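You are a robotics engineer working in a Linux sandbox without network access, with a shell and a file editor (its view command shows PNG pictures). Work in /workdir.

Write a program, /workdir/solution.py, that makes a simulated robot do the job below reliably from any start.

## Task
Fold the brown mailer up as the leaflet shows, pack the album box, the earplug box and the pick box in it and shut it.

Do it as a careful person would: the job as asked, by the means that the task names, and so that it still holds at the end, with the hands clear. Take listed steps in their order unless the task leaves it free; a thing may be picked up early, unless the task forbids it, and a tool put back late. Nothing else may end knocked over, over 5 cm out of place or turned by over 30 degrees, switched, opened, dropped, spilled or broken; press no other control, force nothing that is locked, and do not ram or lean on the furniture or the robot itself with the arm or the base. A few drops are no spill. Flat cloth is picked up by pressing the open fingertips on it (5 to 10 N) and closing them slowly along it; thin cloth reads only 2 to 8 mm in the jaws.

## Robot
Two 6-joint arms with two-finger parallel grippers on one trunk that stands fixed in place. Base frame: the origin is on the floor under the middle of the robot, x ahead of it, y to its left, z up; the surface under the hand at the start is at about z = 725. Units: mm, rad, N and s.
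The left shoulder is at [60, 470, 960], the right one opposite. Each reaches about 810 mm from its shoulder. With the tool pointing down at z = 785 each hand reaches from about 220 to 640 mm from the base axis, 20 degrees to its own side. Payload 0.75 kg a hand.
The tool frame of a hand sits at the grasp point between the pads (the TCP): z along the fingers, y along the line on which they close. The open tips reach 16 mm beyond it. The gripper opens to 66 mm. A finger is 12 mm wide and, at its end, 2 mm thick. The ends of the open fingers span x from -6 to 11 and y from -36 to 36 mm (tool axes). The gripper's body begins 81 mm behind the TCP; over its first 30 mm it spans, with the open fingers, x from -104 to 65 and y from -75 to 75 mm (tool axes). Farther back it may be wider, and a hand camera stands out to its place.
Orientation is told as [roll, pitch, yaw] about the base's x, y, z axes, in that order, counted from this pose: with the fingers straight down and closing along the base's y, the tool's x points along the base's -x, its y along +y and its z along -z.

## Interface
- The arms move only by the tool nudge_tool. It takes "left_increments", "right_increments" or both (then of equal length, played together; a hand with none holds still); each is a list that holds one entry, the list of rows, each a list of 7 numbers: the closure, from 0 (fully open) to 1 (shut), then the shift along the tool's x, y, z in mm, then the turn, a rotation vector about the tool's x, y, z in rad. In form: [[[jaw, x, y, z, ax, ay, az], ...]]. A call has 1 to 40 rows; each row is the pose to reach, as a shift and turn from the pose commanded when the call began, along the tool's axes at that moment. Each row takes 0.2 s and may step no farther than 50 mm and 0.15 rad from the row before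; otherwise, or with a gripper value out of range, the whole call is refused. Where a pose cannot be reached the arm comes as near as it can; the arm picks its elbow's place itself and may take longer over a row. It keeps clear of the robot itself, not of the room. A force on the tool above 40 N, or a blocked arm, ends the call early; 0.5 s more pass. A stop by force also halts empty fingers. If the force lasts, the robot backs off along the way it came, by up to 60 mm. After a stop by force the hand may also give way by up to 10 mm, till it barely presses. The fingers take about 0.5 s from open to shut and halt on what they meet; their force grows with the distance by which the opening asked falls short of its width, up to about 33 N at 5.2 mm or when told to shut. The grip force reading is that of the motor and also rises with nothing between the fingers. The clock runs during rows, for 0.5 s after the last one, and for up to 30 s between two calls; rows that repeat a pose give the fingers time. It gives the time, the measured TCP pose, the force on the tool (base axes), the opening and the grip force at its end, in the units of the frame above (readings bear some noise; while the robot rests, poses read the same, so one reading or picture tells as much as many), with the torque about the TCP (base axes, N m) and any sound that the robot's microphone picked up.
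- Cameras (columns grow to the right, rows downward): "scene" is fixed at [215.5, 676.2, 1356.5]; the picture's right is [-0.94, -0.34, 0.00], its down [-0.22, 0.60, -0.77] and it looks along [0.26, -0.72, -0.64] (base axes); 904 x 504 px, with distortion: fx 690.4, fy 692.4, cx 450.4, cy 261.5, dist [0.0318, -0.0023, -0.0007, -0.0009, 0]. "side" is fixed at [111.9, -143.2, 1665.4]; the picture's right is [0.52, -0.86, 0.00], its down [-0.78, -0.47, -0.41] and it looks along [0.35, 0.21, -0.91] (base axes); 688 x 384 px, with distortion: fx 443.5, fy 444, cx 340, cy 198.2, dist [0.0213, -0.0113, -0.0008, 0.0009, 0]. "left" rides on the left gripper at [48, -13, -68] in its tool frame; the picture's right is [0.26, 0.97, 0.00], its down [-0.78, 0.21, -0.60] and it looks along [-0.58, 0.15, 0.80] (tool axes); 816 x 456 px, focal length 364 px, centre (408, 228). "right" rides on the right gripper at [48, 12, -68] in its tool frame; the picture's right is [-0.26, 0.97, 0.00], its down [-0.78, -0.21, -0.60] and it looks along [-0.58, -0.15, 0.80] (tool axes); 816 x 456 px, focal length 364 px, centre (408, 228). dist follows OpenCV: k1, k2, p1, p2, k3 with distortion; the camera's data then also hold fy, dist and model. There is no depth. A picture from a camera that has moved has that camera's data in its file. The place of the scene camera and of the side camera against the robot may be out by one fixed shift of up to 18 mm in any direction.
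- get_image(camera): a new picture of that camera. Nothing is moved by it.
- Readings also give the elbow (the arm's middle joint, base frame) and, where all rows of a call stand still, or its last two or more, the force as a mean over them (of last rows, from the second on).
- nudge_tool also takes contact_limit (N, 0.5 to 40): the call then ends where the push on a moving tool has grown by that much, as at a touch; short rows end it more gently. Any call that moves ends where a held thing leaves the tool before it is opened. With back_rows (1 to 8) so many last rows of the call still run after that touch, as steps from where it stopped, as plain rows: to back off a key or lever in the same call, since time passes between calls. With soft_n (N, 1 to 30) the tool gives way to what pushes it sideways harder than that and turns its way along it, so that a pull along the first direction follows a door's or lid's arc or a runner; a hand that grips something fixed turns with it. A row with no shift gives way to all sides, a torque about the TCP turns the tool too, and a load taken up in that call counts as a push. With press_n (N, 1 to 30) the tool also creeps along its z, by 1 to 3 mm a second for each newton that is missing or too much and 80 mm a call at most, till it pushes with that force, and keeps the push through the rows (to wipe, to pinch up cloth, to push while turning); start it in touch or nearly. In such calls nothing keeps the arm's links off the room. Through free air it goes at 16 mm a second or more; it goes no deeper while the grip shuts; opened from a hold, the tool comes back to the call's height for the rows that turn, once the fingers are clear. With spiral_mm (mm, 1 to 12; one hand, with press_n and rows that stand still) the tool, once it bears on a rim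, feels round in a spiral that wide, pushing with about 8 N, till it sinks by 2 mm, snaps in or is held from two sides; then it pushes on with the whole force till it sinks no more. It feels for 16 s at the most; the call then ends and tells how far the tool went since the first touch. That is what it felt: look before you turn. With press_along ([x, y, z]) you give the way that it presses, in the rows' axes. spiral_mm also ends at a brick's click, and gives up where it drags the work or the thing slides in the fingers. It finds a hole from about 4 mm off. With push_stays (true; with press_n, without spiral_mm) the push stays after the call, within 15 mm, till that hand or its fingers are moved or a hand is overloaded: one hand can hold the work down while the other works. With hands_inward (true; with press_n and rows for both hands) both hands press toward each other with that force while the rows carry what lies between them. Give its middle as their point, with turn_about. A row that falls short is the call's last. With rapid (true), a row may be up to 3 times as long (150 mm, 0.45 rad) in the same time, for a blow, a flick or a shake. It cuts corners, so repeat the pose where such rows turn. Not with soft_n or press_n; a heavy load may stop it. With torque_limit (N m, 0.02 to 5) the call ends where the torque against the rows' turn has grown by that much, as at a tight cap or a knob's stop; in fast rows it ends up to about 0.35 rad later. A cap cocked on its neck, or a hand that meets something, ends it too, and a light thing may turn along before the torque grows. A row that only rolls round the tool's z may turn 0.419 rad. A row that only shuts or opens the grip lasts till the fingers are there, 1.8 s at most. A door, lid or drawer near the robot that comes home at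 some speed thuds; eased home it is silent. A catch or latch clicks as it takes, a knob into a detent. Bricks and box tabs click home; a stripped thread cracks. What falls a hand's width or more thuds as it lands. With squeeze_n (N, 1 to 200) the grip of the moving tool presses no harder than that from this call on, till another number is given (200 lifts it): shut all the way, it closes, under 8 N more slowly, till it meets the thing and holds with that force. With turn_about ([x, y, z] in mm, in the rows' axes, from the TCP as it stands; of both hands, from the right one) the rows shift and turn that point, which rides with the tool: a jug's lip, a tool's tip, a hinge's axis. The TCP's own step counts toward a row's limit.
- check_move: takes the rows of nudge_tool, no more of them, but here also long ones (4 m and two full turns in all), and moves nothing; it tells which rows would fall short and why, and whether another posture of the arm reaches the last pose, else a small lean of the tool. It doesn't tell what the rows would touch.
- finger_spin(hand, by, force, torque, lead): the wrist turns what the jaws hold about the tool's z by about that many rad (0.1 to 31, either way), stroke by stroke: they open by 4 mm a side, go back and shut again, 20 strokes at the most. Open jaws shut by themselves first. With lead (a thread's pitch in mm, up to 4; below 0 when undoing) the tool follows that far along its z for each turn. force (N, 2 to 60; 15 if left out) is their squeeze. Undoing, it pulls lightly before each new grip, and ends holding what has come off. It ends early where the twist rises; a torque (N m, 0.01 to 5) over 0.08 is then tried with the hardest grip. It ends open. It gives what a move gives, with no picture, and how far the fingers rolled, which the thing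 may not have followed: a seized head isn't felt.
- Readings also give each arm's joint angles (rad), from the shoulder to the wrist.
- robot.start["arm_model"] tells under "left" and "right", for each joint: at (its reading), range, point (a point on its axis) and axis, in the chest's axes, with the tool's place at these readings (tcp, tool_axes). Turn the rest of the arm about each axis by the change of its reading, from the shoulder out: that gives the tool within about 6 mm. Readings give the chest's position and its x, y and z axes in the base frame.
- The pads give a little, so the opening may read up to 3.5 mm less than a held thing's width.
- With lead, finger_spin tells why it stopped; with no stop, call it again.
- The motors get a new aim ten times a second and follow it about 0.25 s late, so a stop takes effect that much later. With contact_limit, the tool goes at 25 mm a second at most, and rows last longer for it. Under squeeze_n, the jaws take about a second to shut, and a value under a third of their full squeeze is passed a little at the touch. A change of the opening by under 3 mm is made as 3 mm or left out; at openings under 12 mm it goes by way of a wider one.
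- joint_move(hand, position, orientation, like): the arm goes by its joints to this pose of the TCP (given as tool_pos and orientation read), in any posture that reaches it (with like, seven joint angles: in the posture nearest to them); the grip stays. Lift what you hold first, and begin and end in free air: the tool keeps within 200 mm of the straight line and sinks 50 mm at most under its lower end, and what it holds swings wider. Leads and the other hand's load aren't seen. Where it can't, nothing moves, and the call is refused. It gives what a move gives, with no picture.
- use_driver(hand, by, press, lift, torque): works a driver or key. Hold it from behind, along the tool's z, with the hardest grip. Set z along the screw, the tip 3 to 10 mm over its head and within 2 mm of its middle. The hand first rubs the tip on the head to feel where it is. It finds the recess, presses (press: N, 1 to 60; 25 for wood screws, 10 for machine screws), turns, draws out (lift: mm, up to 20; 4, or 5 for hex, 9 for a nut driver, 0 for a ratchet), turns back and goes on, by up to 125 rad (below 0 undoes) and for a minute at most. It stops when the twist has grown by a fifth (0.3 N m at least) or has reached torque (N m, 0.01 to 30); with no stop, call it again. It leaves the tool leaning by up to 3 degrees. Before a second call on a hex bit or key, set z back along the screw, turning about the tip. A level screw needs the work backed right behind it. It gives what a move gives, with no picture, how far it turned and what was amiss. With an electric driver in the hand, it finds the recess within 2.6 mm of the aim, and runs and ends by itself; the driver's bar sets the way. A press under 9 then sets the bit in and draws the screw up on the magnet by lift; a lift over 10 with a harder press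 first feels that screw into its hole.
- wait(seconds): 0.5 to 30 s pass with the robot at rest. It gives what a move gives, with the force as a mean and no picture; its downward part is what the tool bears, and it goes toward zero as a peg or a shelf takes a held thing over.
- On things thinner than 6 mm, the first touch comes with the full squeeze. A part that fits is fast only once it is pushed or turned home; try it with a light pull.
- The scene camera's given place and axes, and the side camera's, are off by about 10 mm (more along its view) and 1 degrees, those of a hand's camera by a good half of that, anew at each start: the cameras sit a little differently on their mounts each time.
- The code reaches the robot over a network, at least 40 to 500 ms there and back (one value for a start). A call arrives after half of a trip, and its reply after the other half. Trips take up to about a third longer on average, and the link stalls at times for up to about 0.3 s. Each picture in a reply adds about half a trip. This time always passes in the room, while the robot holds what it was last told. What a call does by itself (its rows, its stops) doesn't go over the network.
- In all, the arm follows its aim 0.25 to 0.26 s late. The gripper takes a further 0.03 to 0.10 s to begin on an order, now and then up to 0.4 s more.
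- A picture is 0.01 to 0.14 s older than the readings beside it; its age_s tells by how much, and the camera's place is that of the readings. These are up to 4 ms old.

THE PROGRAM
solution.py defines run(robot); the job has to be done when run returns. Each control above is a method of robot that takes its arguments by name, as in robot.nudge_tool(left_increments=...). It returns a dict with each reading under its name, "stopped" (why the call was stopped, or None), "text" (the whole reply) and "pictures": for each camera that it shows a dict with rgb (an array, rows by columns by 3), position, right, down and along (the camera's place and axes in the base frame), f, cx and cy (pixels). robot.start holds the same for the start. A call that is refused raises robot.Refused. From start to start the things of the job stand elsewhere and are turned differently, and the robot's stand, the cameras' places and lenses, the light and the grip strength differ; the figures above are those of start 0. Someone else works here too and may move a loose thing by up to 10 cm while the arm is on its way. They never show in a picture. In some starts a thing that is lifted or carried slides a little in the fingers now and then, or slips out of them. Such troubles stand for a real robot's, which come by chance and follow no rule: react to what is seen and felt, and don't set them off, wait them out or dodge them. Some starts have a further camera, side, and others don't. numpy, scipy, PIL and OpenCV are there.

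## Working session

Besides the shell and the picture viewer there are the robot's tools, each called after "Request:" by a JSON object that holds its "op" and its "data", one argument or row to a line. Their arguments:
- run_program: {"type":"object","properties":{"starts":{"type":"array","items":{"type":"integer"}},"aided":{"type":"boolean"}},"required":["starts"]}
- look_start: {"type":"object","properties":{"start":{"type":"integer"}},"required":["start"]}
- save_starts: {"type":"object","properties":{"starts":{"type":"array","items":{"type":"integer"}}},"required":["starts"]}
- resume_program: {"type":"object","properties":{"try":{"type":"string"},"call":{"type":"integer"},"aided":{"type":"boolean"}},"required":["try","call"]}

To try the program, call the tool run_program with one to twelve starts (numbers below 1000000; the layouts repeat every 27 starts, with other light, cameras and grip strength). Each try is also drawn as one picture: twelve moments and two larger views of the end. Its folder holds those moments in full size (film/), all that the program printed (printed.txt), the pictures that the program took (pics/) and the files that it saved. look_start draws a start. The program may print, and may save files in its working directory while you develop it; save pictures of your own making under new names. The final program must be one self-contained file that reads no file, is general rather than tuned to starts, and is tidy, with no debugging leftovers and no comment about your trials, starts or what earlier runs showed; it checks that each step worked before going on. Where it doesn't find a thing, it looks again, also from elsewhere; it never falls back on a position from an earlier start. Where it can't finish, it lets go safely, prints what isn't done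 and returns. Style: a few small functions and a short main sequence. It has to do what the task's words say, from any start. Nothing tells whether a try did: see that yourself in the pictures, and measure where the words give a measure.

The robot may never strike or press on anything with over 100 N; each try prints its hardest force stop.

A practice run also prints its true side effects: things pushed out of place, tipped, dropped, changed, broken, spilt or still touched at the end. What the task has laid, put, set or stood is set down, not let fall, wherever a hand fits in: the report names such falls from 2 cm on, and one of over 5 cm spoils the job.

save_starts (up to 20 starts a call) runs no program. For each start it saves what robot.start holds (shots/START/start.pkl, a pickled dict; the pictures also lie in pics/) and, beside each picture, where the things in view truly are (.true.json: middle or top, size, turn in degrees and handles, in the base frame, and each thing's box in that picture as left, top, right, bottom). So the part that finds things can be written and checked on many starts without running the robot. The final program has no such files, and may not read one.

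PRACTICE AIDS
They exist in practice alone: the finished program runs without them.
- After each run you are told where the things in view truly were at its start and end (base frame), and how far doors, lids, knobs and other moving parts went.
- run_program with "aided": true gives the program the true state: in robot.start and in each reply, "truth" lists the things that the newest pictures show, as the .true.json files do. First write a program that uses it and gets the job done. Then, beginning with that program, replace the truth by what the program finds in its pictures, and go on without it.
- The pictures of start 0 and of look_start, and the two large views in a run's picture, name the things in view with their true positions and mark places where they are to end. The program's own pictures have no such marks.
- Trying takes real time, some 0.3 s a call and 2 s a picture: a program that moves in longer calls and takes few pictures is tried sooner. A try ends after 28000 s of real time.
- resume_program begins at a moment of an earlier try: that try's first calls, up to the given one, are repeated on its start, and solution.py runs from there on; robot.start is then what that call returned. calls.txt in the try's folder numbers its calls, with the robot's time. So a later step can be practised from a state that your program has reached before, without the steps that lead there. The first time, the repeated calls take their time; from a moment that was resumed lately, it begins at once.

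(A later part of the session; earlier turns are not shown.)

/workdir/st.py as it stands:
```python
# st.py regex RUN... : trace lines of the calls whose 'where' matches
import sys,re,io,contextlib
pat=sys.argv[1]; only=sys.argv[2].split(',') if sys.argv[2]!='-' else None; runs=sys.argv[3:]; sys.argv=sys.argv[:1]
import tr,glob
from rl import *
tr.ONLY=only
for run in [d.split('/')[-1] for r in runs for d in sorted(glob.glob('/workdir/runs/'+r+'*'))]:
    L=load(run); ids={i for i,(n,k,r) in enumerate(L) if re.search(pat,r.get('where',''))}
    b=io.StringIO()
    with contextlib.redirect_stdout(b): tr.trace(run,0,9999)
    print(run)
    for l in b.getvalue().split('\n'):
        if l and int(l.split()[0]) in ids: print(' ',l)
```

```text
truly, at the start (base frame, mm): brown mailer middle [244.0, 59.0, 726.0], turned -66.0 degrees; album box middle [347.0, 314.0, 733.0], turned 10.0 degrees; brown mailer inside top [248.0, 60.0, 728.0], turned -66.0 degrees; earplug box middle [512.0, -115.0, 733.0], turned 37.0 degrees; pick box middle [581.0, 259.0, 733.0], turned 0.0 degrees; brown mailer right wall top middle [308.0, -86.0, 726.0], turned to -0.0 degrees (shut 90.0, open 0.0); brown mailer right outer wall middle [292.0, -50.0, 726.0], turned to -0.0 degrees (shut 90.0, open 0.0); brown mailer right back ear middle [361.0, 0.0, 726.0], turned to 0.0 degrees (shut 90.0, open 0.0); brown mailer right inner wall middle [323.0, -120.0, 726.0], turned to -0.0 degrees (shut 90.0, open 0.0); brown mailer left lid wing middle [357.0, 216.0, 726.0], turned to 0.0 degrees (shut 90.0, open 0.0); brown mailer right lid wing middle [436.0, 36.0, 726.0], turned to 0.0 degrees (shut 90.0, open 0.0); brown mailer right front ear middle [209.0, -68.0, 726.0], turned to -0.0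 degrees (shut 90.0, open 0.0); brown mailer back wall middle [322.0, 93.0, 726.0], turned to -0.0 degrees (shut 90.0, open 0.0); brown mailer left back ear middle [279.0, 185.0, 726.0], turned to 0.0 degrees (shut 90.0, open 0.0); brown mailer lid middle [397.0, 127.0, 726.0], turned to -0.0 degrees (shut 90.0, open 0.0); brown mailer tuck flap middle [470.0, 159.0, 726.0], turned to -0.0 degrees (shut 90.0, open 0.0)
truly, at the end (base frame, mm): brown mailer left wall top middle [369.0, 74.0, 797.0], turned to 90.9 degrees (shut 90.0, open 0.0); brown mailer right wall top middle [375.0, -86.0, 797.0], turned to 90.7 degrees (shut 90.0, open 0.0); brown mailer left outer wall middle [369.0, 77.0, 762.0], turned to 89.6 degrees (shut 90.0, open 0.0); brown mailer left lid wing middle [373.0, 67.0, 770.0], turned to 88.2 degrees (shut 90.0, open 0.0); brown mailer right outer wall middle [376.0, -89.0, 762.0], turned to 89.6 degrees (shut 90.0, open 0.0); brown mailer left inner wall middle [369.0, 71.0, 763.0], turned to 89.5 degrees (shut 90.0, open 0.0); brown mailer right lid wing middle [378.0, -79.0, 770.0], turned to 88.2 degrees (shut 90.0, open 0.0); brown mailer right inner wall middle [375.0, -83.0, 763.0], turned to 89.7 degrees (shut 90.0, open 0.0); brown mailer lid middle [374.0, -6.0, 796.0], turned to 91.4 degrees (shut 90.0, open 0.0); brown mailer tuck flap middle [326.0, -8.0, 763.0], turned to 88.2 degrees (shut 90.0, open 0.0); brown mailer front wall middle [323.0, -8.0, 762.0], turned to 90.2 degrees (shut 90.0, open 0.0); brown mailer back wall middle [421.0, -4.0, 762.0], turned to 90.2 degrees (shut 90.0, open 0.0); mailer leaflet middle [696.0, 4.0, 858.0], turned -92.0 degrees
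truly, parts that move: brown mailer right wall top turns from 90 (shut) to 0 (open) degrees: -0 at the start, -0 to 97.9 on the way, 90.7 at the end; brown mailer right outer wall turns from 90 (shut) to 0 (open) degrees: -0 at the start, -0.1 to 90.3 on the way, 89.6 at the end; brown mailer right back ear turns from 90 (shut) to 0 (open) degrees: 0 at the start, -61 to 143.4 on the way, 89.4 at the end; brown mailer right inner wall turns from 90 (shut) to 0 (open) degrees: -0 at the start, -0 to 110.2 on the way, 89.7 at the end; brown mailer left lid wing turns from 90 (shut) to 0 (open) degrees: 0 at the start, -3.5 to 120.1 on the way, 88.2 at the end; brown mailer right lid wing turns from 90 (shut) to 0 (open) degrees: 0 at the start, -0.1 to 99 on the way, 88.2 at the end; brown mailer right front ear turns from 90 (shut) to 0 (open) degrees: -0 at the start, -26 to 154.7 on the way, 89.4 at the end; brown mailer back wall turns from 90 (shut) to 0 (open) degrees: -0 at the start, -0 to 158.3 on the way, 90.2 at the end
The mailer is folded, packed and shut.
cpu 73

start 1131: the program ran to its end; ended at 1397 s after 589 calls; force stops 0; side effects: none; picture: runs/060_start1131/film.png
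truly, at the start (base frame, mm): brown mailer middle [274.0, 159.0, 726.0], turned -82.0 degrees; album box middle [344.0, 426.0, 733.0], turned 25.0 degrees; brown mailer inside top [278.0, 160.0, 728.0], turned -82.0 degrees; earplug box middle [398.0, -88.0, 733.0], turned 139.0 degrees; pick box middle [457.0, 395.0, 733.0], turned 153.0 degrees; brown mailer right outer wall middle [290.0, 41.0, 726.0], turned to -0.0 degrees (shut 90.0, open 0.0); brown mailer right wall top middle [295.0, 3.0, 726.0], turned to -0.0 degrees (shut 90.0, open 0.0); brown mailer right inner wall middle [300.0, -35.0, 726.0], turned to -0.0 degrees (shut 90.0, open 0.0); brown mailer right front ear middle [205.0, 48.0, 726.0], turned to -0.0 degrees (shut 90.0, open 0.0); brown mailer right back ear middle [369.0, 70.0, 726.0], turned to 0.0 degrees (shut 90.0, open 0.0); brown mailer front wall middle [190.0, 148.0, 726.0], turned to 0.0 degrees (shut 90.0, open 0.0); brown mailer back wall middle [358.0, 171.0, 726.0], turned to -0.0 degrees (shut 90.0, open 0.0); brown mailer right lid wing middle [452.0, 85.0, 726.0], turned to 0.0 degrees (shut 90.0, open 0.0); brown mailer lid middle [440.0, 182.0, 726.0], turned to -0.0 degrees (shut 90.0, open 0.0); brown mailer left front ear middle [178.0, 249.0, 726.0], turned to -0.0 degrees (shut 90.0, open 0.0); brown mailer left back ear middle [342.0, 271.0, 726.0], turned to 0.0 degrees (shut 90.0, open 0.0)
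truly, at the end (base frame, mm): brown mailer left wall top middle [379.0, 75.0, 797.0], turned to 91.3 degrees (shut 90.0, open 0.0); brown mailer right wall top middle [375.0, -85.0, 797.0], turned to 90.8 degrees (shut 90.0, open 0.0); brown mailer left lid wing middle [382.0, 68.0, 771.0], turned to 88.2 degrees (shut 90.0, open 0.0); brown mailer left outer wall middle [379.0, 78.0, 762.0], turned to 89.6 degrees (shut 90.0, open 0.0); brown mailer right outer wall middle [375.0, -89.0, 762.0], turned to 89.6 degrees (shut 90.0, open 0.0); brown mailer right lid wing middle [378.0, -78.0, 771.0], turned to 88.2 degrees (shut 90.0, open 0.0); brown mailer left inner wall middle [379.0, 72.0, 763.0], turned to 89.0 degrees (shut 90.0, open 0.0); brown mailer right inner wall middle [375.0, -82.0, 763.0], turned to 89.6 degrees (shut 90.0, open 0.0); brown mailer lid middle [378.0, -5.0, 796.0], turned to 91.4 degrees (shut 90.0, open 0.0); brown mailer tuck flap middle [331.0, -4.0, 763.0], turned to 88.2 degrees (shut 90.0, open 0.0); brown mailer front wall middle [328.0, -4.0, 762.0], turned to 90.5 degrees (shut 90.0, open 0.0); brown mailer back wall middle [426.0, -6.0, 762.0], turned to 89.9 degrees (shut 90.0, open 0.0); mailer leaflet middle [697.0, 106.0, 858.0], turned -91.0 degrees
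truly, parts that move: brown mailer right outer wall turns from 90 (shut) to 0 (open) degrees: -0 at the start, -0.1 to 90.3 on the way, 89.6 at the end; brown mailer right wall top turns from 90 (shut) to 0 (open) degrees: -0 at the start, -0 to 98.1 on the way, 90.8 at the end; brown mailer right inner wall turns from 90 (shut) to 0 (open) degrees: -0 at the start, -0 to 110 on the way, 89.6 at the end; brown mailer right front ear turns from 90 (shut) to 0 (open) degrees: -0 at the start, -26.3 to 154 on the way, 89.4 at the end; brown mailer right back ear turns from 90 (shut) to 0 (open) degrees: 0 at the start, -71.3 to 138.4 on the way, 89.4 at the end; brown mailer front wall turns from 90 (shut) to 0 (open) degrees: 0 at the start, 0 to 148 on the way, 90.5 at the end; brown mailer back wall turns from 90 (shut) to 0 (open) degrees: -0 at the start, -0 to 161 on the way, 89.9 at the end; brown mailer right lid wing turns from 90 (shut) to 0 (open) degrees: 0 at the start, -0.4 to 99.1 on the way, 88.2 at the end
Trying again: the pick box is not where it was seen
The mailer is folded, packed and shut.
cpu 71

start 1132: the program ran to its end; ended at 1354 s after 589 calls; force stops 0; side effects: none; picture: runs/060_start1132/film.png
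truly, at the start (base frame, mm): brown mailer middle [315.0, -16.0, 726.0], turned -74.0 degrees; album box middle [410.0, 265.0, 733.0], turned -78.0 degrees; brown mailer inside top [319.0, -14.0, 728.0], turned -74.0 degrees; earplug box middle [543.0, -232.0, 733.0], turned 87.0 degrees; pick box middle [567.0, 231.0, 733.0], turned -43.0 degrees; brown mailer right back ear middle [423.0, -90.0, 726.0], turned to 0.0 degrees (shut 90.0, open 0.0); brown mailer right outer wall middle [348.0, -130.0, 726.0], turned to -0.0 degrees (shut 90.0, open 0.0); brown mailer right wall top middle [359.0, -167.0, 726.0], turned to -0.0 degrees (shut 90.0, open 0.0); brown mailer right inner wall middle [370.0, -203.0, 726.0], turned to -0.0 degrees (shut 90.0, open 0.0); brown mailer right lid wing middle [502.0, -63.0, 726.0], turned to 0.0 degrees (shut 90.0, open 0.0); brown mailer back wall middle [396.0, 8.0, 726.0], turned to -0.0 degrees (shut 90.0, open 0.0); brown mailer right front ear middle [264.0, -136.0, 726.0], turned to -0.0 degrees (shut 90.0, open 0.0); brown mailer lid middle [475.0, 32.0, 726.0], turned to -0.0 degrees (shut 90.0, open 0.0); brown mailer front wall middle [234.0, -39.0, 726.0], turned to 0.0 degrees (shut 90.0, open 0.0); brown mailer left back ear middle [366.0, 105.0, 726.0], turned to 0.0 degrees (shut 90.0, open 0.0); brown mailer tuck flap middle [551.0, 54.0, 726.0], turned to -0.0 degrees (shut 90.0, open 0.0)
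truly, at the end (base frame, mm): brown mailer right wall top middle [377.0, -76.0, 798.0], turned to 90.3 degrees (shut 90.0, open 0.0); brown mailer left wall top middle [374.0, 84.0, 798.0], turned to 90.2 degrees (shut 90.0, open 0.0); brown mailer right outer wall middle [378.0, -79.0, 762.0], turned to 89.6 degrees (shut 90.0, open 0.0); brown mailer right lid wing middle [381.0, -69.0, 770.0], turned to 88.2 degrees (shut 90.0, open 0.0); brown mailer left lid wing middle [377.0, 77.0, 770.0], turned to 88.2 degrees (shut 90.0, open 0.0); brown mailer left outer wall middle [374.0, 88.0, 762.0], turned to 89.6 degrees (shut 90.0, open 0.0); brown mailer right inner wall middle [377.0, -73.0, 763.0], turned to 90.1 degrees (shut 90.0, open 0.0); brown mailer left inner wall middle [374.0, 81.0, 763.0], turned to 90.2 degrees (shut 90.0, open 0.0); brown mailer lid middle [377.0, 4.0, 796.0], turned to 91.4 degrees (shut 90.0, open 0.0); brown mailer tuck flap middle [330.0, 3.0, 763.0], turned to 88.2 degrees (shut 90.0, open 0.0); brown mailer front wall middle [327.0, 3.0, 762.0], turned to 90.4 degrees (shut 90.0, open 0.0); brown mailer back wall middle [425.0, 5.0, 762.0], turned to 89.9 degrees (shut 90.0, open 0.0); mailer leaflet middle [740.0, -4.0, 858.0], turned -92.0 degrees
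truly, parts that move: brown mailer right back ear turns from 90 (shut) to 0 (open) degrees: 0 at the start, -61.5 to 141.1 on the way, 89.4 at the end; brown mailer right outer wall turns from 90 (shut) to 0 (open) degrees: -0 at the start, -0.1 to 90.3 on the way, 89.6 at the end; brown mailer right wall top turns from 90 (shut) to 0 (open) degrees: -0 at the start, -0 to 94.7 on the way, 90.3 at the end; brown mailer right inner wall turns from 90 (shut) to 0 (open) degrees: -0 at the start, -0.1 to 111.4 on the way, 90.1 at the end; brown mailer right lid wing turns from 90 (shut) to 0 (open) degrees: 0 at the start, 0 to 100.1 on the way, 88.2 at the end; brown mailer back wall turns from 90 (shut) to 0 (open) degrees: -0 at the start, -0 to 158.5 on the way, 89.9 at the end; brown mailer right front ear turns from 90 (shut) to 0 (open) degrees: -0 at the start, -24.5 to 153.4 on the way, 89.4 at the end; brown mailer lid turns from 90 (shut) to 0 (open) degrees: -0 at the start, -48.3 to 91.5 on the way, 91.4 at the end
The mailer is folded, packed and shut.
cpu 71

start 1133: the program ran to its end; ended at 1276 s after 584 calls; force stops 0; side effects: none; picture: runs/060_start1133/film.png
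truly, at the start (base frame, mm): brown mailer middle [319.0, -8.0, 726.0], turned -88.0 degrees; album box middle [429.0, 226.0, 733.0], turned 101.0 degrees; brown mailer inside top [323.0, -8.0, 728.0], turned -88.0 degrees; earplug box middle [519.0, -240.0, 733.0], turned 37.0 degrees; pick box middle [536.0, 250.0, 733.0], turned -73.0 degrees; brown mailer left inner wall middle [313.0, 188.0, 726.0], turned to -0.0 degrees (shut 90.0, open 0.0); brown mailer left wall top middle [314.0, 150.0, 726.0], turned to -0.0 degrees (shut 90.0, open 0.0); brown mailer left back ear middle [399.0, 96.0, 726.0], turned to 0.0 degrees (shut 90.0, open 0.0); brown mailer left outer wall middle [315.0, 111.0, 726.0], turned to -0.0 degrees (shut 90.0, open 0.0); brown mailer left lid wing middle [482.0, 95.0, 726.0], turned to 0.0 degrees (shut 90.0, open 0.0); brown mailer left front ear middle [233.0, 91.0, 726.0], turned to -0.0 degrees (shut 90.0, open 0.0); brown mailer back wall middle [403.0, -5.0, 726.0], turned to -0.0 degrees (shut 90.0, open 0.0); brown mailer right outer wall middle [323.0, -127.0, 726.0], turned to -0.0 degrees (shut 90.0, open 0.0); brown mailer right wall top middle [324.0, -165.0, 726.0], turned to -0.0 degrees (shut 90.0, open 0.0); brown mailer right inner wall middle [325.0, -203.0, 726.0], turned to -0.0 degrees (shut 90.0, open 0.0); brown mailer right back ear middle [405.0, -107.0, 726.0], turned to 0.0 degrees (shut 90.0, open 0.0)
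truly, at the end (base frame, mm): brown mailer right wall top middle [372.0, -76.0, 798.0], turned to 90.0 degrees (shut 90.0, open 0.0); brown mailer left wall top middle [373.0, 84.0, 798.0], turned to 90.2 degrees (shut 90.0, open 0.0); brown mailer right outer wall middle [372.0, -80.0, 762.0], turned to 89.6 degrees (shut 90.0, open 0.0); brown mailer right lid wing middle [375.0, -69.0, 770.0], turned to 88.2 degrees (shut 90.0, open 0.0); brown mailer left outer wall middle [373.0, 87.0, 762.0], turned to 89.6 degrees (shut 90.0, open 0.0); brown mailer left lid wing middle [376.0, 77.0, 770.0], turned to 88.2 degrees (shut 90.0, open 0.0); brown mailer right inner wall middle [372.0, -73.0, 763.0], turned to 90.4 degrees (shut 90.0, open 0.0); brown mailer left inner wall middle [373.0, 81.0, 763.0], turned to 90.2 degrees (shut 90.0, open 0.0); brown mailer lid middle [374.0, 4.0, 796.0], turned to 91.4 degrees (shut 90.0, open 0.0); brown mailer tuck flap middle [327.0, 4.0, 763.0], turned to 88.2 degrees (shut 90.0, open 0.0); brown mailer front wall middle [324.0, 4.0, 762.0], turned to 90.2 degrees (shut 90.0, open 0.0); brown mailer back wall middle [422.0, 4.0, 762.0], turned to 90.1 degrees (shut 90.0, open 0.0); mailer leaflet middle [740.0, -5.0, 858.0], turned -92.0 degrees
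truly, parts that move: brown mailer left inner wall turns from 90 (shut) to 0 (open) degrees: -0 at the start, -0 to 110.6 on the way, 90.2 at the end; brown mailer left wall top turns from 90 (shut) to 0 (open) degrees: -0 at the start, -0 to 97.9 on the way, 90.2 at the end; brown mailer left back ear turns from 90 (shut) to 0 (open) degrees: 0 at the start, -60.5 to 137.8 on the way, 89.4 at the end; brown mailer left outer wall turns from 90 (shut) to 0 (open) degrees: -0 at the start, -0.1 to 90.3 on the way, 89.6 at the end; brown mailer left lid wing turns from 90 (shut) to 0 (open) degrees: 0 at the start, -1.7 to 118.8 on the way, 88.2 at the end; brown mailer left front ear turns from 90 (shut) to 0 (open) degrees: -0 at the start, -25.1 to 153.3 on the way, 89.4 at the end; brown mailer back wall turns from 90 (shut) to 0 (open) degrees: -0 at the start, -0 to 158.2 on the way, 90.1 at the end; brown mailer right outer wall turns from 90 (shut) to 0 (open) degrees: -0 at the start, -0.1 to 90.3 on the way, 89.6 at the end
76 attempt/wrapped/clear_room/carry/transfer/set_down/travel/travel STOP stopped in row 8 (left hand): the held thing left the tool; the comman
Trying again: stopped in row 8 (left hand): the held thing left the tool; the commanded pose is now the measured one
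The mailer is folded, packed and shut.
cpu 69
```

```bash
cd /workdir; ls s2; wc -l s2/*.py; DIG=1 python3 st.py 'lift_front/.*prise_ear$' - 060_start1108 | head -40; python3 an3.py 060_start1108
```

```text
a_kin.py
b_model.py
c_motion.py
d_vision.py
e_find.py
f_ops.py
g_main.py
z_dev.py
  130 s2/a_kin.py
   65 s2/b_model.py
  157 s2/c_motion.py
  190 s2/d_vision.py
  172 s2/e_find.py
  742 s2/f_ops.py
  292 s2/g_main.py
  142 s2/z_dev.py
 1890 total
060_start1108
  163 prise_ear l(-81,133,5.8)(-82,95,23.7)F(-2,1,0) |M367,-4,-2 Linner=1.2 Ltop=1.1 Rbe=-1.4 Louter=0.0 Lbe=15.1 back=67.3 Router=0.0 Rtop=1.2 Lfe=0.0 front=0.0 Rfe=1.4
  164 prise_ear l(-82,119,3.2)(-83,83,20.3)F(0,11,8) |M367,-4,-2 Linner=1.2 Ltop=1.1 Rbe=-1.4 Louter=0.0 Lbe=15.1 back=67.3 Router=0.0 Rtop=1.2 Lfe=-0.0 front=0.0 Rfe=1.4
  165 prise_ear l(-83,119,6.0)(-84,82,23.2)F(3,6,-5) |M367,-4,-2 Linner=1.2 Ltop=1.1 Rbe=-1.4 Louter=0.0 Lbe=15.1 back=67.3 Router=0.0 Rtop=1.2 Lfe=3.2 front=0.0 Rfe=1.4
  166 prise_ear l(-88,103,35.2)(-88,67,51.4)F(1,-2,-3) |M367,-4,-2 Linner=1.2 Ltop=1.1 Rbe=-1.4 Louter=0.0 Lbe=15.1 back=67.3 Router=0.0 Rtop=1.1 Lfe=-0.0 front=0.0 Rfe=1.4
  167 prise_ear l(-82,140,87.9)(-82,105,104.2)F(3,-3,-3) |M367,-4,-2 Linner=1.1 Ltop=1.1 Rbe=-1.4 Louter=0.0 Lbe=15.1 back=67.3 Router=0.0 Rtop=1.1 Lfe=-0.0 front=0.0 Rfe=1.4
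  178 prise_ear l(-82,133,6.2)(-82,97,22.8)F(-2,3,0) |M367,-4,-2 Linner=1.1 Ltop=1.1 Rbe=-1.4 Louter=-0.0 Lbe=15.1 back=67.0 Router=0.0 Rtop=1.1 Lfe=0.0 front=0.0 Rfe=1.4
  179 prise_ear l(-83,120,3.4)(-84,83,20.7)F(-1,13,8) |M367,-4,-2 Linner=1.1 Ltop=1.1 Rbe=-1.4 Louter=-0.0 Lbe=15.1 back=67.0 Router=0.0 Rtop=1.1 Lfe=-0.0 front=0.0 Rfe=1.4
  180 prise_ear l(-83,119,6.6)(-85,82,24.2)F(4,5,-6) |M367,-4,-2 Linner=1.1 Ltop=1.1 Rbe=-1.4 Louter=-0.0 Lbe=15.1 back=67.0 Router=0.0 Rtop=1.1 Lfe=4.1 front=0.0 Rfe=1.3
  181 prise_ear l(-87,105,34.2)(-88,69,50.7)F(-1,1,-4) |M367,-4,-2 Linner=1.1 Ltop=1.1 Rbe=-1.4 Louter=-0.0 Lbe=15.1 back=67.0 Router=0.0 Rtop=1.1 Lfe=-0.0 front=0.0 Rfe=1.3
  182 prise_ear l(-82,142,87.3)(-82,106,103.8)F(2,-3,-3) |M367,-4,-2 Linner=1.1 Ltop=1.1 Rbe=-1.4 Louter=-0.0 Lbe=15.1 back=67.0 Router=0.0 Rtop=1.1 Lfe=-0.0 front=0.0 Rfe=1.3
  193 prise_ear l(-81,130,6.7)(-81,94,23.3)F(-1,1,0) |M367,-2,-2 Linner=1.1 Ltop=1.0 Rbe=-1.4 Louter=0.0 Lbe=15.1 back=66.5 Router=0.0 Rtop=1.1 Lfe=0.1 front=0.0 Rfe=1.3
  194 prise_ear l(-82,119,3.6)(-83,83,20.4)F(-1,10,5) |M367,-2,-2 Linner=1.0 Ltop=1.0 Rbe=-1.4 Louter=0.0 Lbe=15.1 back=66.5 Router=0.0 Rtop=1.1 Lfe=-0.0 front=0.0 Rfe=1.3
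  195 prise_ear l(-83,119,4.5)(-84,82,21.8)F(4,7,-5) |M367,-2,-2 Linner=1.0 Ltop=1.0 Rbe=-1.4 Louter=0.0 Lbe=15.1 back=66.5 Router=0.0 Rtop=1.0 Lfe=1.7 front=0.0 Rfe=1.3
  196 prise_ear l(-87,101,34.4)(-87,66,50.6)F(1,1,-3) |M367,-2,-2 Linner=1.0 Ltop=1.0 Rbe=-1.4 Louter=0.0 Lbe=15.1 back=66.5 Router=0.0 Rtop=1.0 Lfe=-0.0 front=0.0 Rfe=1.3
  197 prise_ear l(-80,138,87.6)(-80,103,103.8)F(3,-3,-3) |M367,-2,-2 Linner=1.0 Ltop=1.0 Rbe=-1.3 Louter=0.0 Lbe=15.1 back=66.5 Router=0.0 Rtop=1.0 Lfe=-0.0 front=0.0 Rfe=1.3
  208 prise_ear l(-82,132,5.6)(-83,94,23.2)F(-2,2,2) |M367,-2,-2 Linner=1.0 Ltop=0.9 Rbe=-1.3 Louter=0.1 Lbe=15.2 back=66.3 Router=0.0 Rtop=1.0 Lfe=0.1 front=0.0 Rfe=1.3
  209 prise_ear l(-81,119,3.5)(-82,84,20.6)F(-2,12,10) |M367,-2,-2 Linner=1.0 Ltop=0.9 Rbe=-1.3 Louter=0.1 Lbe=15.2 back=66.3 Router=0.0 Rtop=1.0 Lfe=0.0 front=0.0 Rfe=1.3
  210 prise_ear l(-82,119,5.5)(-83,83,22.5)F(4,7,-5) |M367,-2,-2 Linner=1.0 Ltop=0.9 Rbe=-1.3 Louter=0.1 Lbe=15.2 back=66.3 Router=0.0 Rtop=1.0 Lfe=2.7 front=0.0 Rfe=1.3
  211 prise_ear l(-87,102,34.7)(-87,67,50.7)F(-1,1,-4) |M367,-2,-2 Linner=1.0 Ltop=0.9 Rbe=-1.3 Louter=0.0 Lbe=15.2 back=66.3 Router=0.0 Rtop=1.0 Lfe=-0.0 front=0.0 Rfe=1.3
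  212 prise_ear l(-83,141,86.3)(-83,106,102.4)F(2,-2,-4) |M367,-2,-2 Linner=1.0 Ltop=0.9 Rbe=-1.3 Louter=0.0 Lbe=15.2 back=66.3 Router=0.0 Rtop=1.0 Lfe=-0.0 front=0.0 Rfe=1.3
  223 prise_ear l(-82,132,5.6)(-82,97,21.9)F(-1,2,0) |M367,-2,-2 Linner=1.0 Ltop=0.9 Rbe=-1.3 Louter=0.0 Lbe=15.2 back=66.1 Router=0.0 Rtop=1.0 Lfe=0.1 front=0.0 Rfe=1.3
  224 prise_ear l(-85,119,3.5)(-86,83,20.3)F(-1,10,5) |M367,-2,-2 Linner=1.0 Ltop=0.9 Rbe=-1.3 Louter=0.0 Lbe=15.2 back=66.1 Router=0.1 Rtop=1.0 Lfe=-0.0 front=0.0 Rfe=1.3
  225 prise_ear l(-85,119,5.4)(-86,82,22.4)F(2,6,-6) |M367,-2,-2 Linner=1.0 Ltop=0.9 Rbe=-1.3 Louter=0.0 Lbe=15.2 back=66.1 Router=0.0 Rtop=1.0 Lfe=2.0 front=0.0 Rfe=1.3
  226 prise_ear l(-87,103,35.1)(-88,67,51.3)F(0,1,-4) |M367,-2,-2 Linner=1.0 Ltop=0.9 Rbe=-1.3 Louter=0.0 Lbe=15.2 back=66.1 Router=0.0 Rtop=1.0 Lfe=-0.0 front=0.0 Rfe=1.3
  227 prise_ear l(-83,139,87.3)(-83,104,103.5)F(2,-3,-3) |M367,-2,-2 Linner=0.9 Ltop=0.9 Rbe=-1.3 Louter=0.0 Lbe=15.2 back=66.1 Router=0.0 Rtop=1.0 Lfe=0.0 front=0.0 Rfe=1.3
  249 prise_ear l(-82,130,7.3)(-82,95,23.7)F(-1,2,1) |M368,0,-2 Linner=0.9 Ltop=0.9 Rbe=-1.3 Louter=0.0 Lbe=15.2 back=65.5 Router=0.0 Rtop=0.9 Lfe=0.0 front=0.0 Rfe=1.2
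  250 prise_ear l(-84,119,3.1)(-84,82,20.3)F(0,13,10) |M368,0,-2 Linner=0.9 Ltop=0.8 Rbe=-1.3 Louter=0.0 Lbe=15.2 back=65.5 Router=0.0 Rtop=0.9 Lfe=-0.0 front=0.0 Rfe=1.2
  251 prise_ear l(-84,119,5.3)(-85,82,22.4)F(4,7,-6) |M368,0,-2 Linner=0.9 Ltop=0.8 Rbe=-1.3 Louter=0.0 Lbe=15.2 back=65.5 Router=0.0 Rtop=0.9 Lfe=2.1 front=0.0 Rfe=1.2
  252 prise_ear l(-89,101,35.4)(-90,66,51.8)F(-0,0,-4) |M368,0,-2 Linner=0.9 Ltop=0.8 Rbe=-1.3 Louter=0.0 Lbe=15.2 back=65.5 Router=0.0 Rtop=0.9 Lfe=-0.0 front=0.0 Rfe=1.2
  253 prise_ear l(-83,138,88.5)(-83,103,104.9)F(3,-3,-4) |M368,0,-2 Linner=0.9 Ltop=0.8 Rbe=-1.3 Louter=0.0 Lbe=15.2 back=65.5 Router=0.0 Rtop=0.9 Lfe=-0.0 front=0.0 Rfe=1.2
  264 prise_ear l(-84,133,6.4)(-84,95,24.0)F(-2,3,2) |M368,-1,-2 Linner=0.9 Ltop=0.8 Rbe=-1.3 Louter=0.0 Lbe=15.2 back=65.3 Router=0.0 Rtop=0.9 Lfe=0.0 front=0.0 Rfe=1.2
  265 prise_ear l(-84,119,3.5)(-85,83,20.3)F(-1,11,6) |M367,-1,-2 Linner=0.9 Ltop=0.8 Rbe=-1.3 Louter=0.0 Lbe=15.2 back=65.3 Router=0.0 Rtop=0.9 Lfe=-0.0 front=0.0 Rfe=1.2
  266 prise_ear l(-85,119,5.8)(-85,83,22.8)F(4,6,-4) |M367,-1,-2 Linner=0.9 Ltop=0.8 Rbe=-1.3 Louter=0.0 Lbe=15.2 back=65.3 Router=0.0 Rtop=0.9 Lfe=3.0 front=0.0 Rfe=1.2
  267 prise_ear l(-87,105,35.2)(-88,69,51.4)F(-0,0,-3) |M367,-1,-2 Linner=0.9 Ltop=0.8 Rbe=-1.2 Louter=0.0 Lbe=15.2 back=65.3 Router=0.0 Rtop=0.9 Lfe=-0.0 front=0.0 Rfe=1.2
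  268 prise_ear l(-82,140,88.4)(-83,105,104.7)F(4,-4,-2) |M367,-1,-2 Linner=0.9 Ltop=0.8 Rbe=-1.2 Louter=0.0 Lbe=15.2 back=65.3 Router=0.0 Rtop=0.9 Lfe=-0.0 front=0.0 Rfe=1.2
  279 prise_ear l(-79,132,6.7)(-80,96,23.8)F(-1,1,3) |M367,-1,-1 Linner=0.9 Ltop=0.8 Rbe=-1.2 Louter=-0.0 Lbe=15.3 back=65.0 Router=0.0 Rtop=0.9 Lfe=0.0 front=0.0 Rfe=1.2
  280 prise_ear l(-84,120,3.1)(-85,83,20.5)F(-1,11,6) |M367,-1,-1 Linner=0.9 Ltop=0.8 Rbe=-1.2 Louter=0.0 Lbe=15.3 back=65.0 Router=0.0 Rtop=0.9 Lfe=-0.0 front=0.0 Rfe=1.2
  281 prise_ear l(-84,120,4.8)(-85,83,22.4)F(3,7,-5) |M367,-1,-1 Linner=0.9 Ltop=0.8 Rbe=-1.2 Louter=0.0 Lbe=15.3 back=65.0 Router=0.0 Rtop=0.9 Lfe=1.7 front=0.0 Rfe=1.2
  282 prise_ear l(-86,105,34.7)(-87,69,51.4)F(-0,1,-3) |M367,-1,-1 Linner=0.9 Ltop=0.8 Rbe=-1.2 Louter=0.0 Lbe=15.3 back=65.0 Router=0.0 Rtop=0.9 Lfe=-0.0 front=0.0 Rfe=1.2
== 060_start1108
48 find -48.0 {'pick': [-0.9, -0.3, -0.4], 'album': [-1.4, 1.2, 0.7], 'earplug': [1.3, 2.2, 0.3]}
52 sight pick 0.6 [-1.1  -0.8  -0.07]
58 slipped pick ([0.7, 0.0, 0.3], np.float64(-0.6)) true [615.0, 298.0, 760.0] 0 w 44.0
67 find -48.0 {'pick': [-2.3, 2.2, 0.3], 'album': [-1.4, 1.2, 0.7], 'earplug': [1.3, 2.2, 0.3]}
71 sight album 2.1 [-2.52  2.92  0.08]
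77 slipped album ([-0.7, 0.0, 4.8], np.float64(0.6)) true [503.0, 298.0, 755.0] 1 w 48.6
86 find -48.0 {'pick': [-2.3, 2.2, 0.3], 'album': [-2.8, 0.5, 0.4], 'earplug': [1.3, 2.2, 0.3]}
91 ['lift_back'] lr M243,2,-24 e[-1.1, -0.7, -0.7] 
101 ['lift_back'] lr M296,2,-5 e[-0.3, 0.2, 0.1] back=?/0 Lbe=0/-1 
116 ['lift_back'] lr M297,5,-4 e[0.1, 0.6, -0.9] back=?/0 Lbe=22/22 
131 ['lift_back'] lr M297,7,-4 e[-0.3, -0.6, -0.9] back=?/36 Lbe=23/22 
141 ['raise_lid'] lr M366,-5,-2 e[-0.3, 1.2, -0.1] back=?/33 Lbe=23/23 
152 ['raise_lid'] l M367,-4,-2 e[-0.2, 0.9, 0.1] back=68/68 lid=?/0 Lbe=?/14 
158 ['raise_lid'] lr M367,-4,-2 e[-0.0, 0.5, -0.1] back=?/68 lid=?/1 Lbe=15/15 
173 ['lift_front'] lr M367,-4,-2 e[-0.5, 1.0, -0.2] back=?/67 lid=?/0 Lfe=?/-1 Lbe=15/15 
188 ['lift_front'] lr M367,-4,-2 e[0.3, 0.9, -0.0] back=?/67 lid=?/1 Lfe=?/0 Lbe=15/15 
203 ['lift_front'] lr M367,-2,-2 e[0.3, -0.1, -0.1] back=?/66 lid=?/1 Lfe=?/0 Lbe=15/15 
218 ['lift_front'] lr M367,-2,-2 e[-0.2, 0.3, -0.0] back=?/66 lid=?/1 Lfe=0/0 Lbe=15/15 
233 ['lift_front'] lr M367,-2,-2 e[0.2, 0.4, -0.1] back=?/66 lid=?/1 Lfe=?/1 Lbe=15/16 
244 ['retire'] lr M367,-2,-2 e[-0.2, 0.4, -0.0] back=?/66 lid=?/0 Lfe=?/1 Lbe=15/16 
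259 ['lift_front'] lr M368,-1,-2 e[-1.0, 0.6, 0.0] back=?/66 lid=?/1 Lfe=?/-1 Lbe=15/15 
274 ['lift_front'] lr M367,-1,-1 e[-0.1, -0.3, -0.8] back=?/65 lid=?/1 Lfe=?/-1 Lbe=15/16 
289 ['lift_front'] lr M367,-1,-1 e[-0.6, 1.0, -0.8] back=?/65 lid=?/0 Lfe=?/1 Lbe=15/16 
304 ['lift_front'] lr M368,0,-1 e[-1.1, 0.4, -0.8] back=?/65 lid=?/1 Lfe=?/0 Lbe=15/15 
319 ['lift_front'] lr M367,0,-1 e[0.4, 0.4, -0.7] back=?/65 lid=?/1 Lfe=?/0 Lbe=15/16 
330 ['retire'] lr M367,0,-1 e[0.1, 0.1, -0.7] back=?/65 lid=?/1 Lfe=?/0 Lbe=15/15 
345 ['lift_front'] lr M368,1,-1 e[-0.4, 0.1, -0.7] back=?/65 lid=?/0 Lfe=?/0 Lbe=15/15 
360 ['lift_front'] lr M368,1,-1 e[-0.6, 0.3, -0.6] back=?/65 lid=?/0 Lfe=?/1 Lbe=15/16 
375 ['lift_front'] lr M368,2,-1 e[0.1, 0.5, -0.5] back=?/64 lid=?/1 Lfe=0/0 Lbe=15/15 
390 ['lift_front'] lr M369,3,-1 e[-0.6, 0.6, -0.7] back=?/64 lid=?/0 Lfe=0/-1 Lbe=15/14 
405 ['lift_front'] lr M369,5,-1 e[0.7, 0.1, -0.8] back=?/63 lid=?/2 Lfe=?/0 Lbe=15/17 
416 ['retire'] lr M369,5,-1 e[0.3, 0.3, -0.8] back=?/64 lid=?/1 Lfe=?/1 Lbe=15/16 
431 ['lift_front'] lr M370,7,-1 e[-1.0, 0.1, -0.8] back=?/63 lid=?/1 Lfe=0/0 Lbe=15/16 
446 ['lift_front'] lr M371,8,-2 e[-0.6, 0.1, 0.1] back=?/63 lid=?/1 Lfe=?/-1 Lbe=16/15 
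461 ['lift_front'] lr M371,9,-2 e[-0.5, 0.4, 0.0] back=?/63 lid=?/1 Lfe=?/-1 Lbe=16/16 
476 ['lift_front'] lr M371,9,-2 e[-0.8, -0.1, -0.0] back=?/63 lid=?/1 Lfe=0/-1 Lbe=16/16 
491 ['lift_front'] lr M371,11,-2 e[-0.6, 0.9, -0.2] back=?/63 lid=?/1 Lfe=0/0 Lbe=16/16 
```

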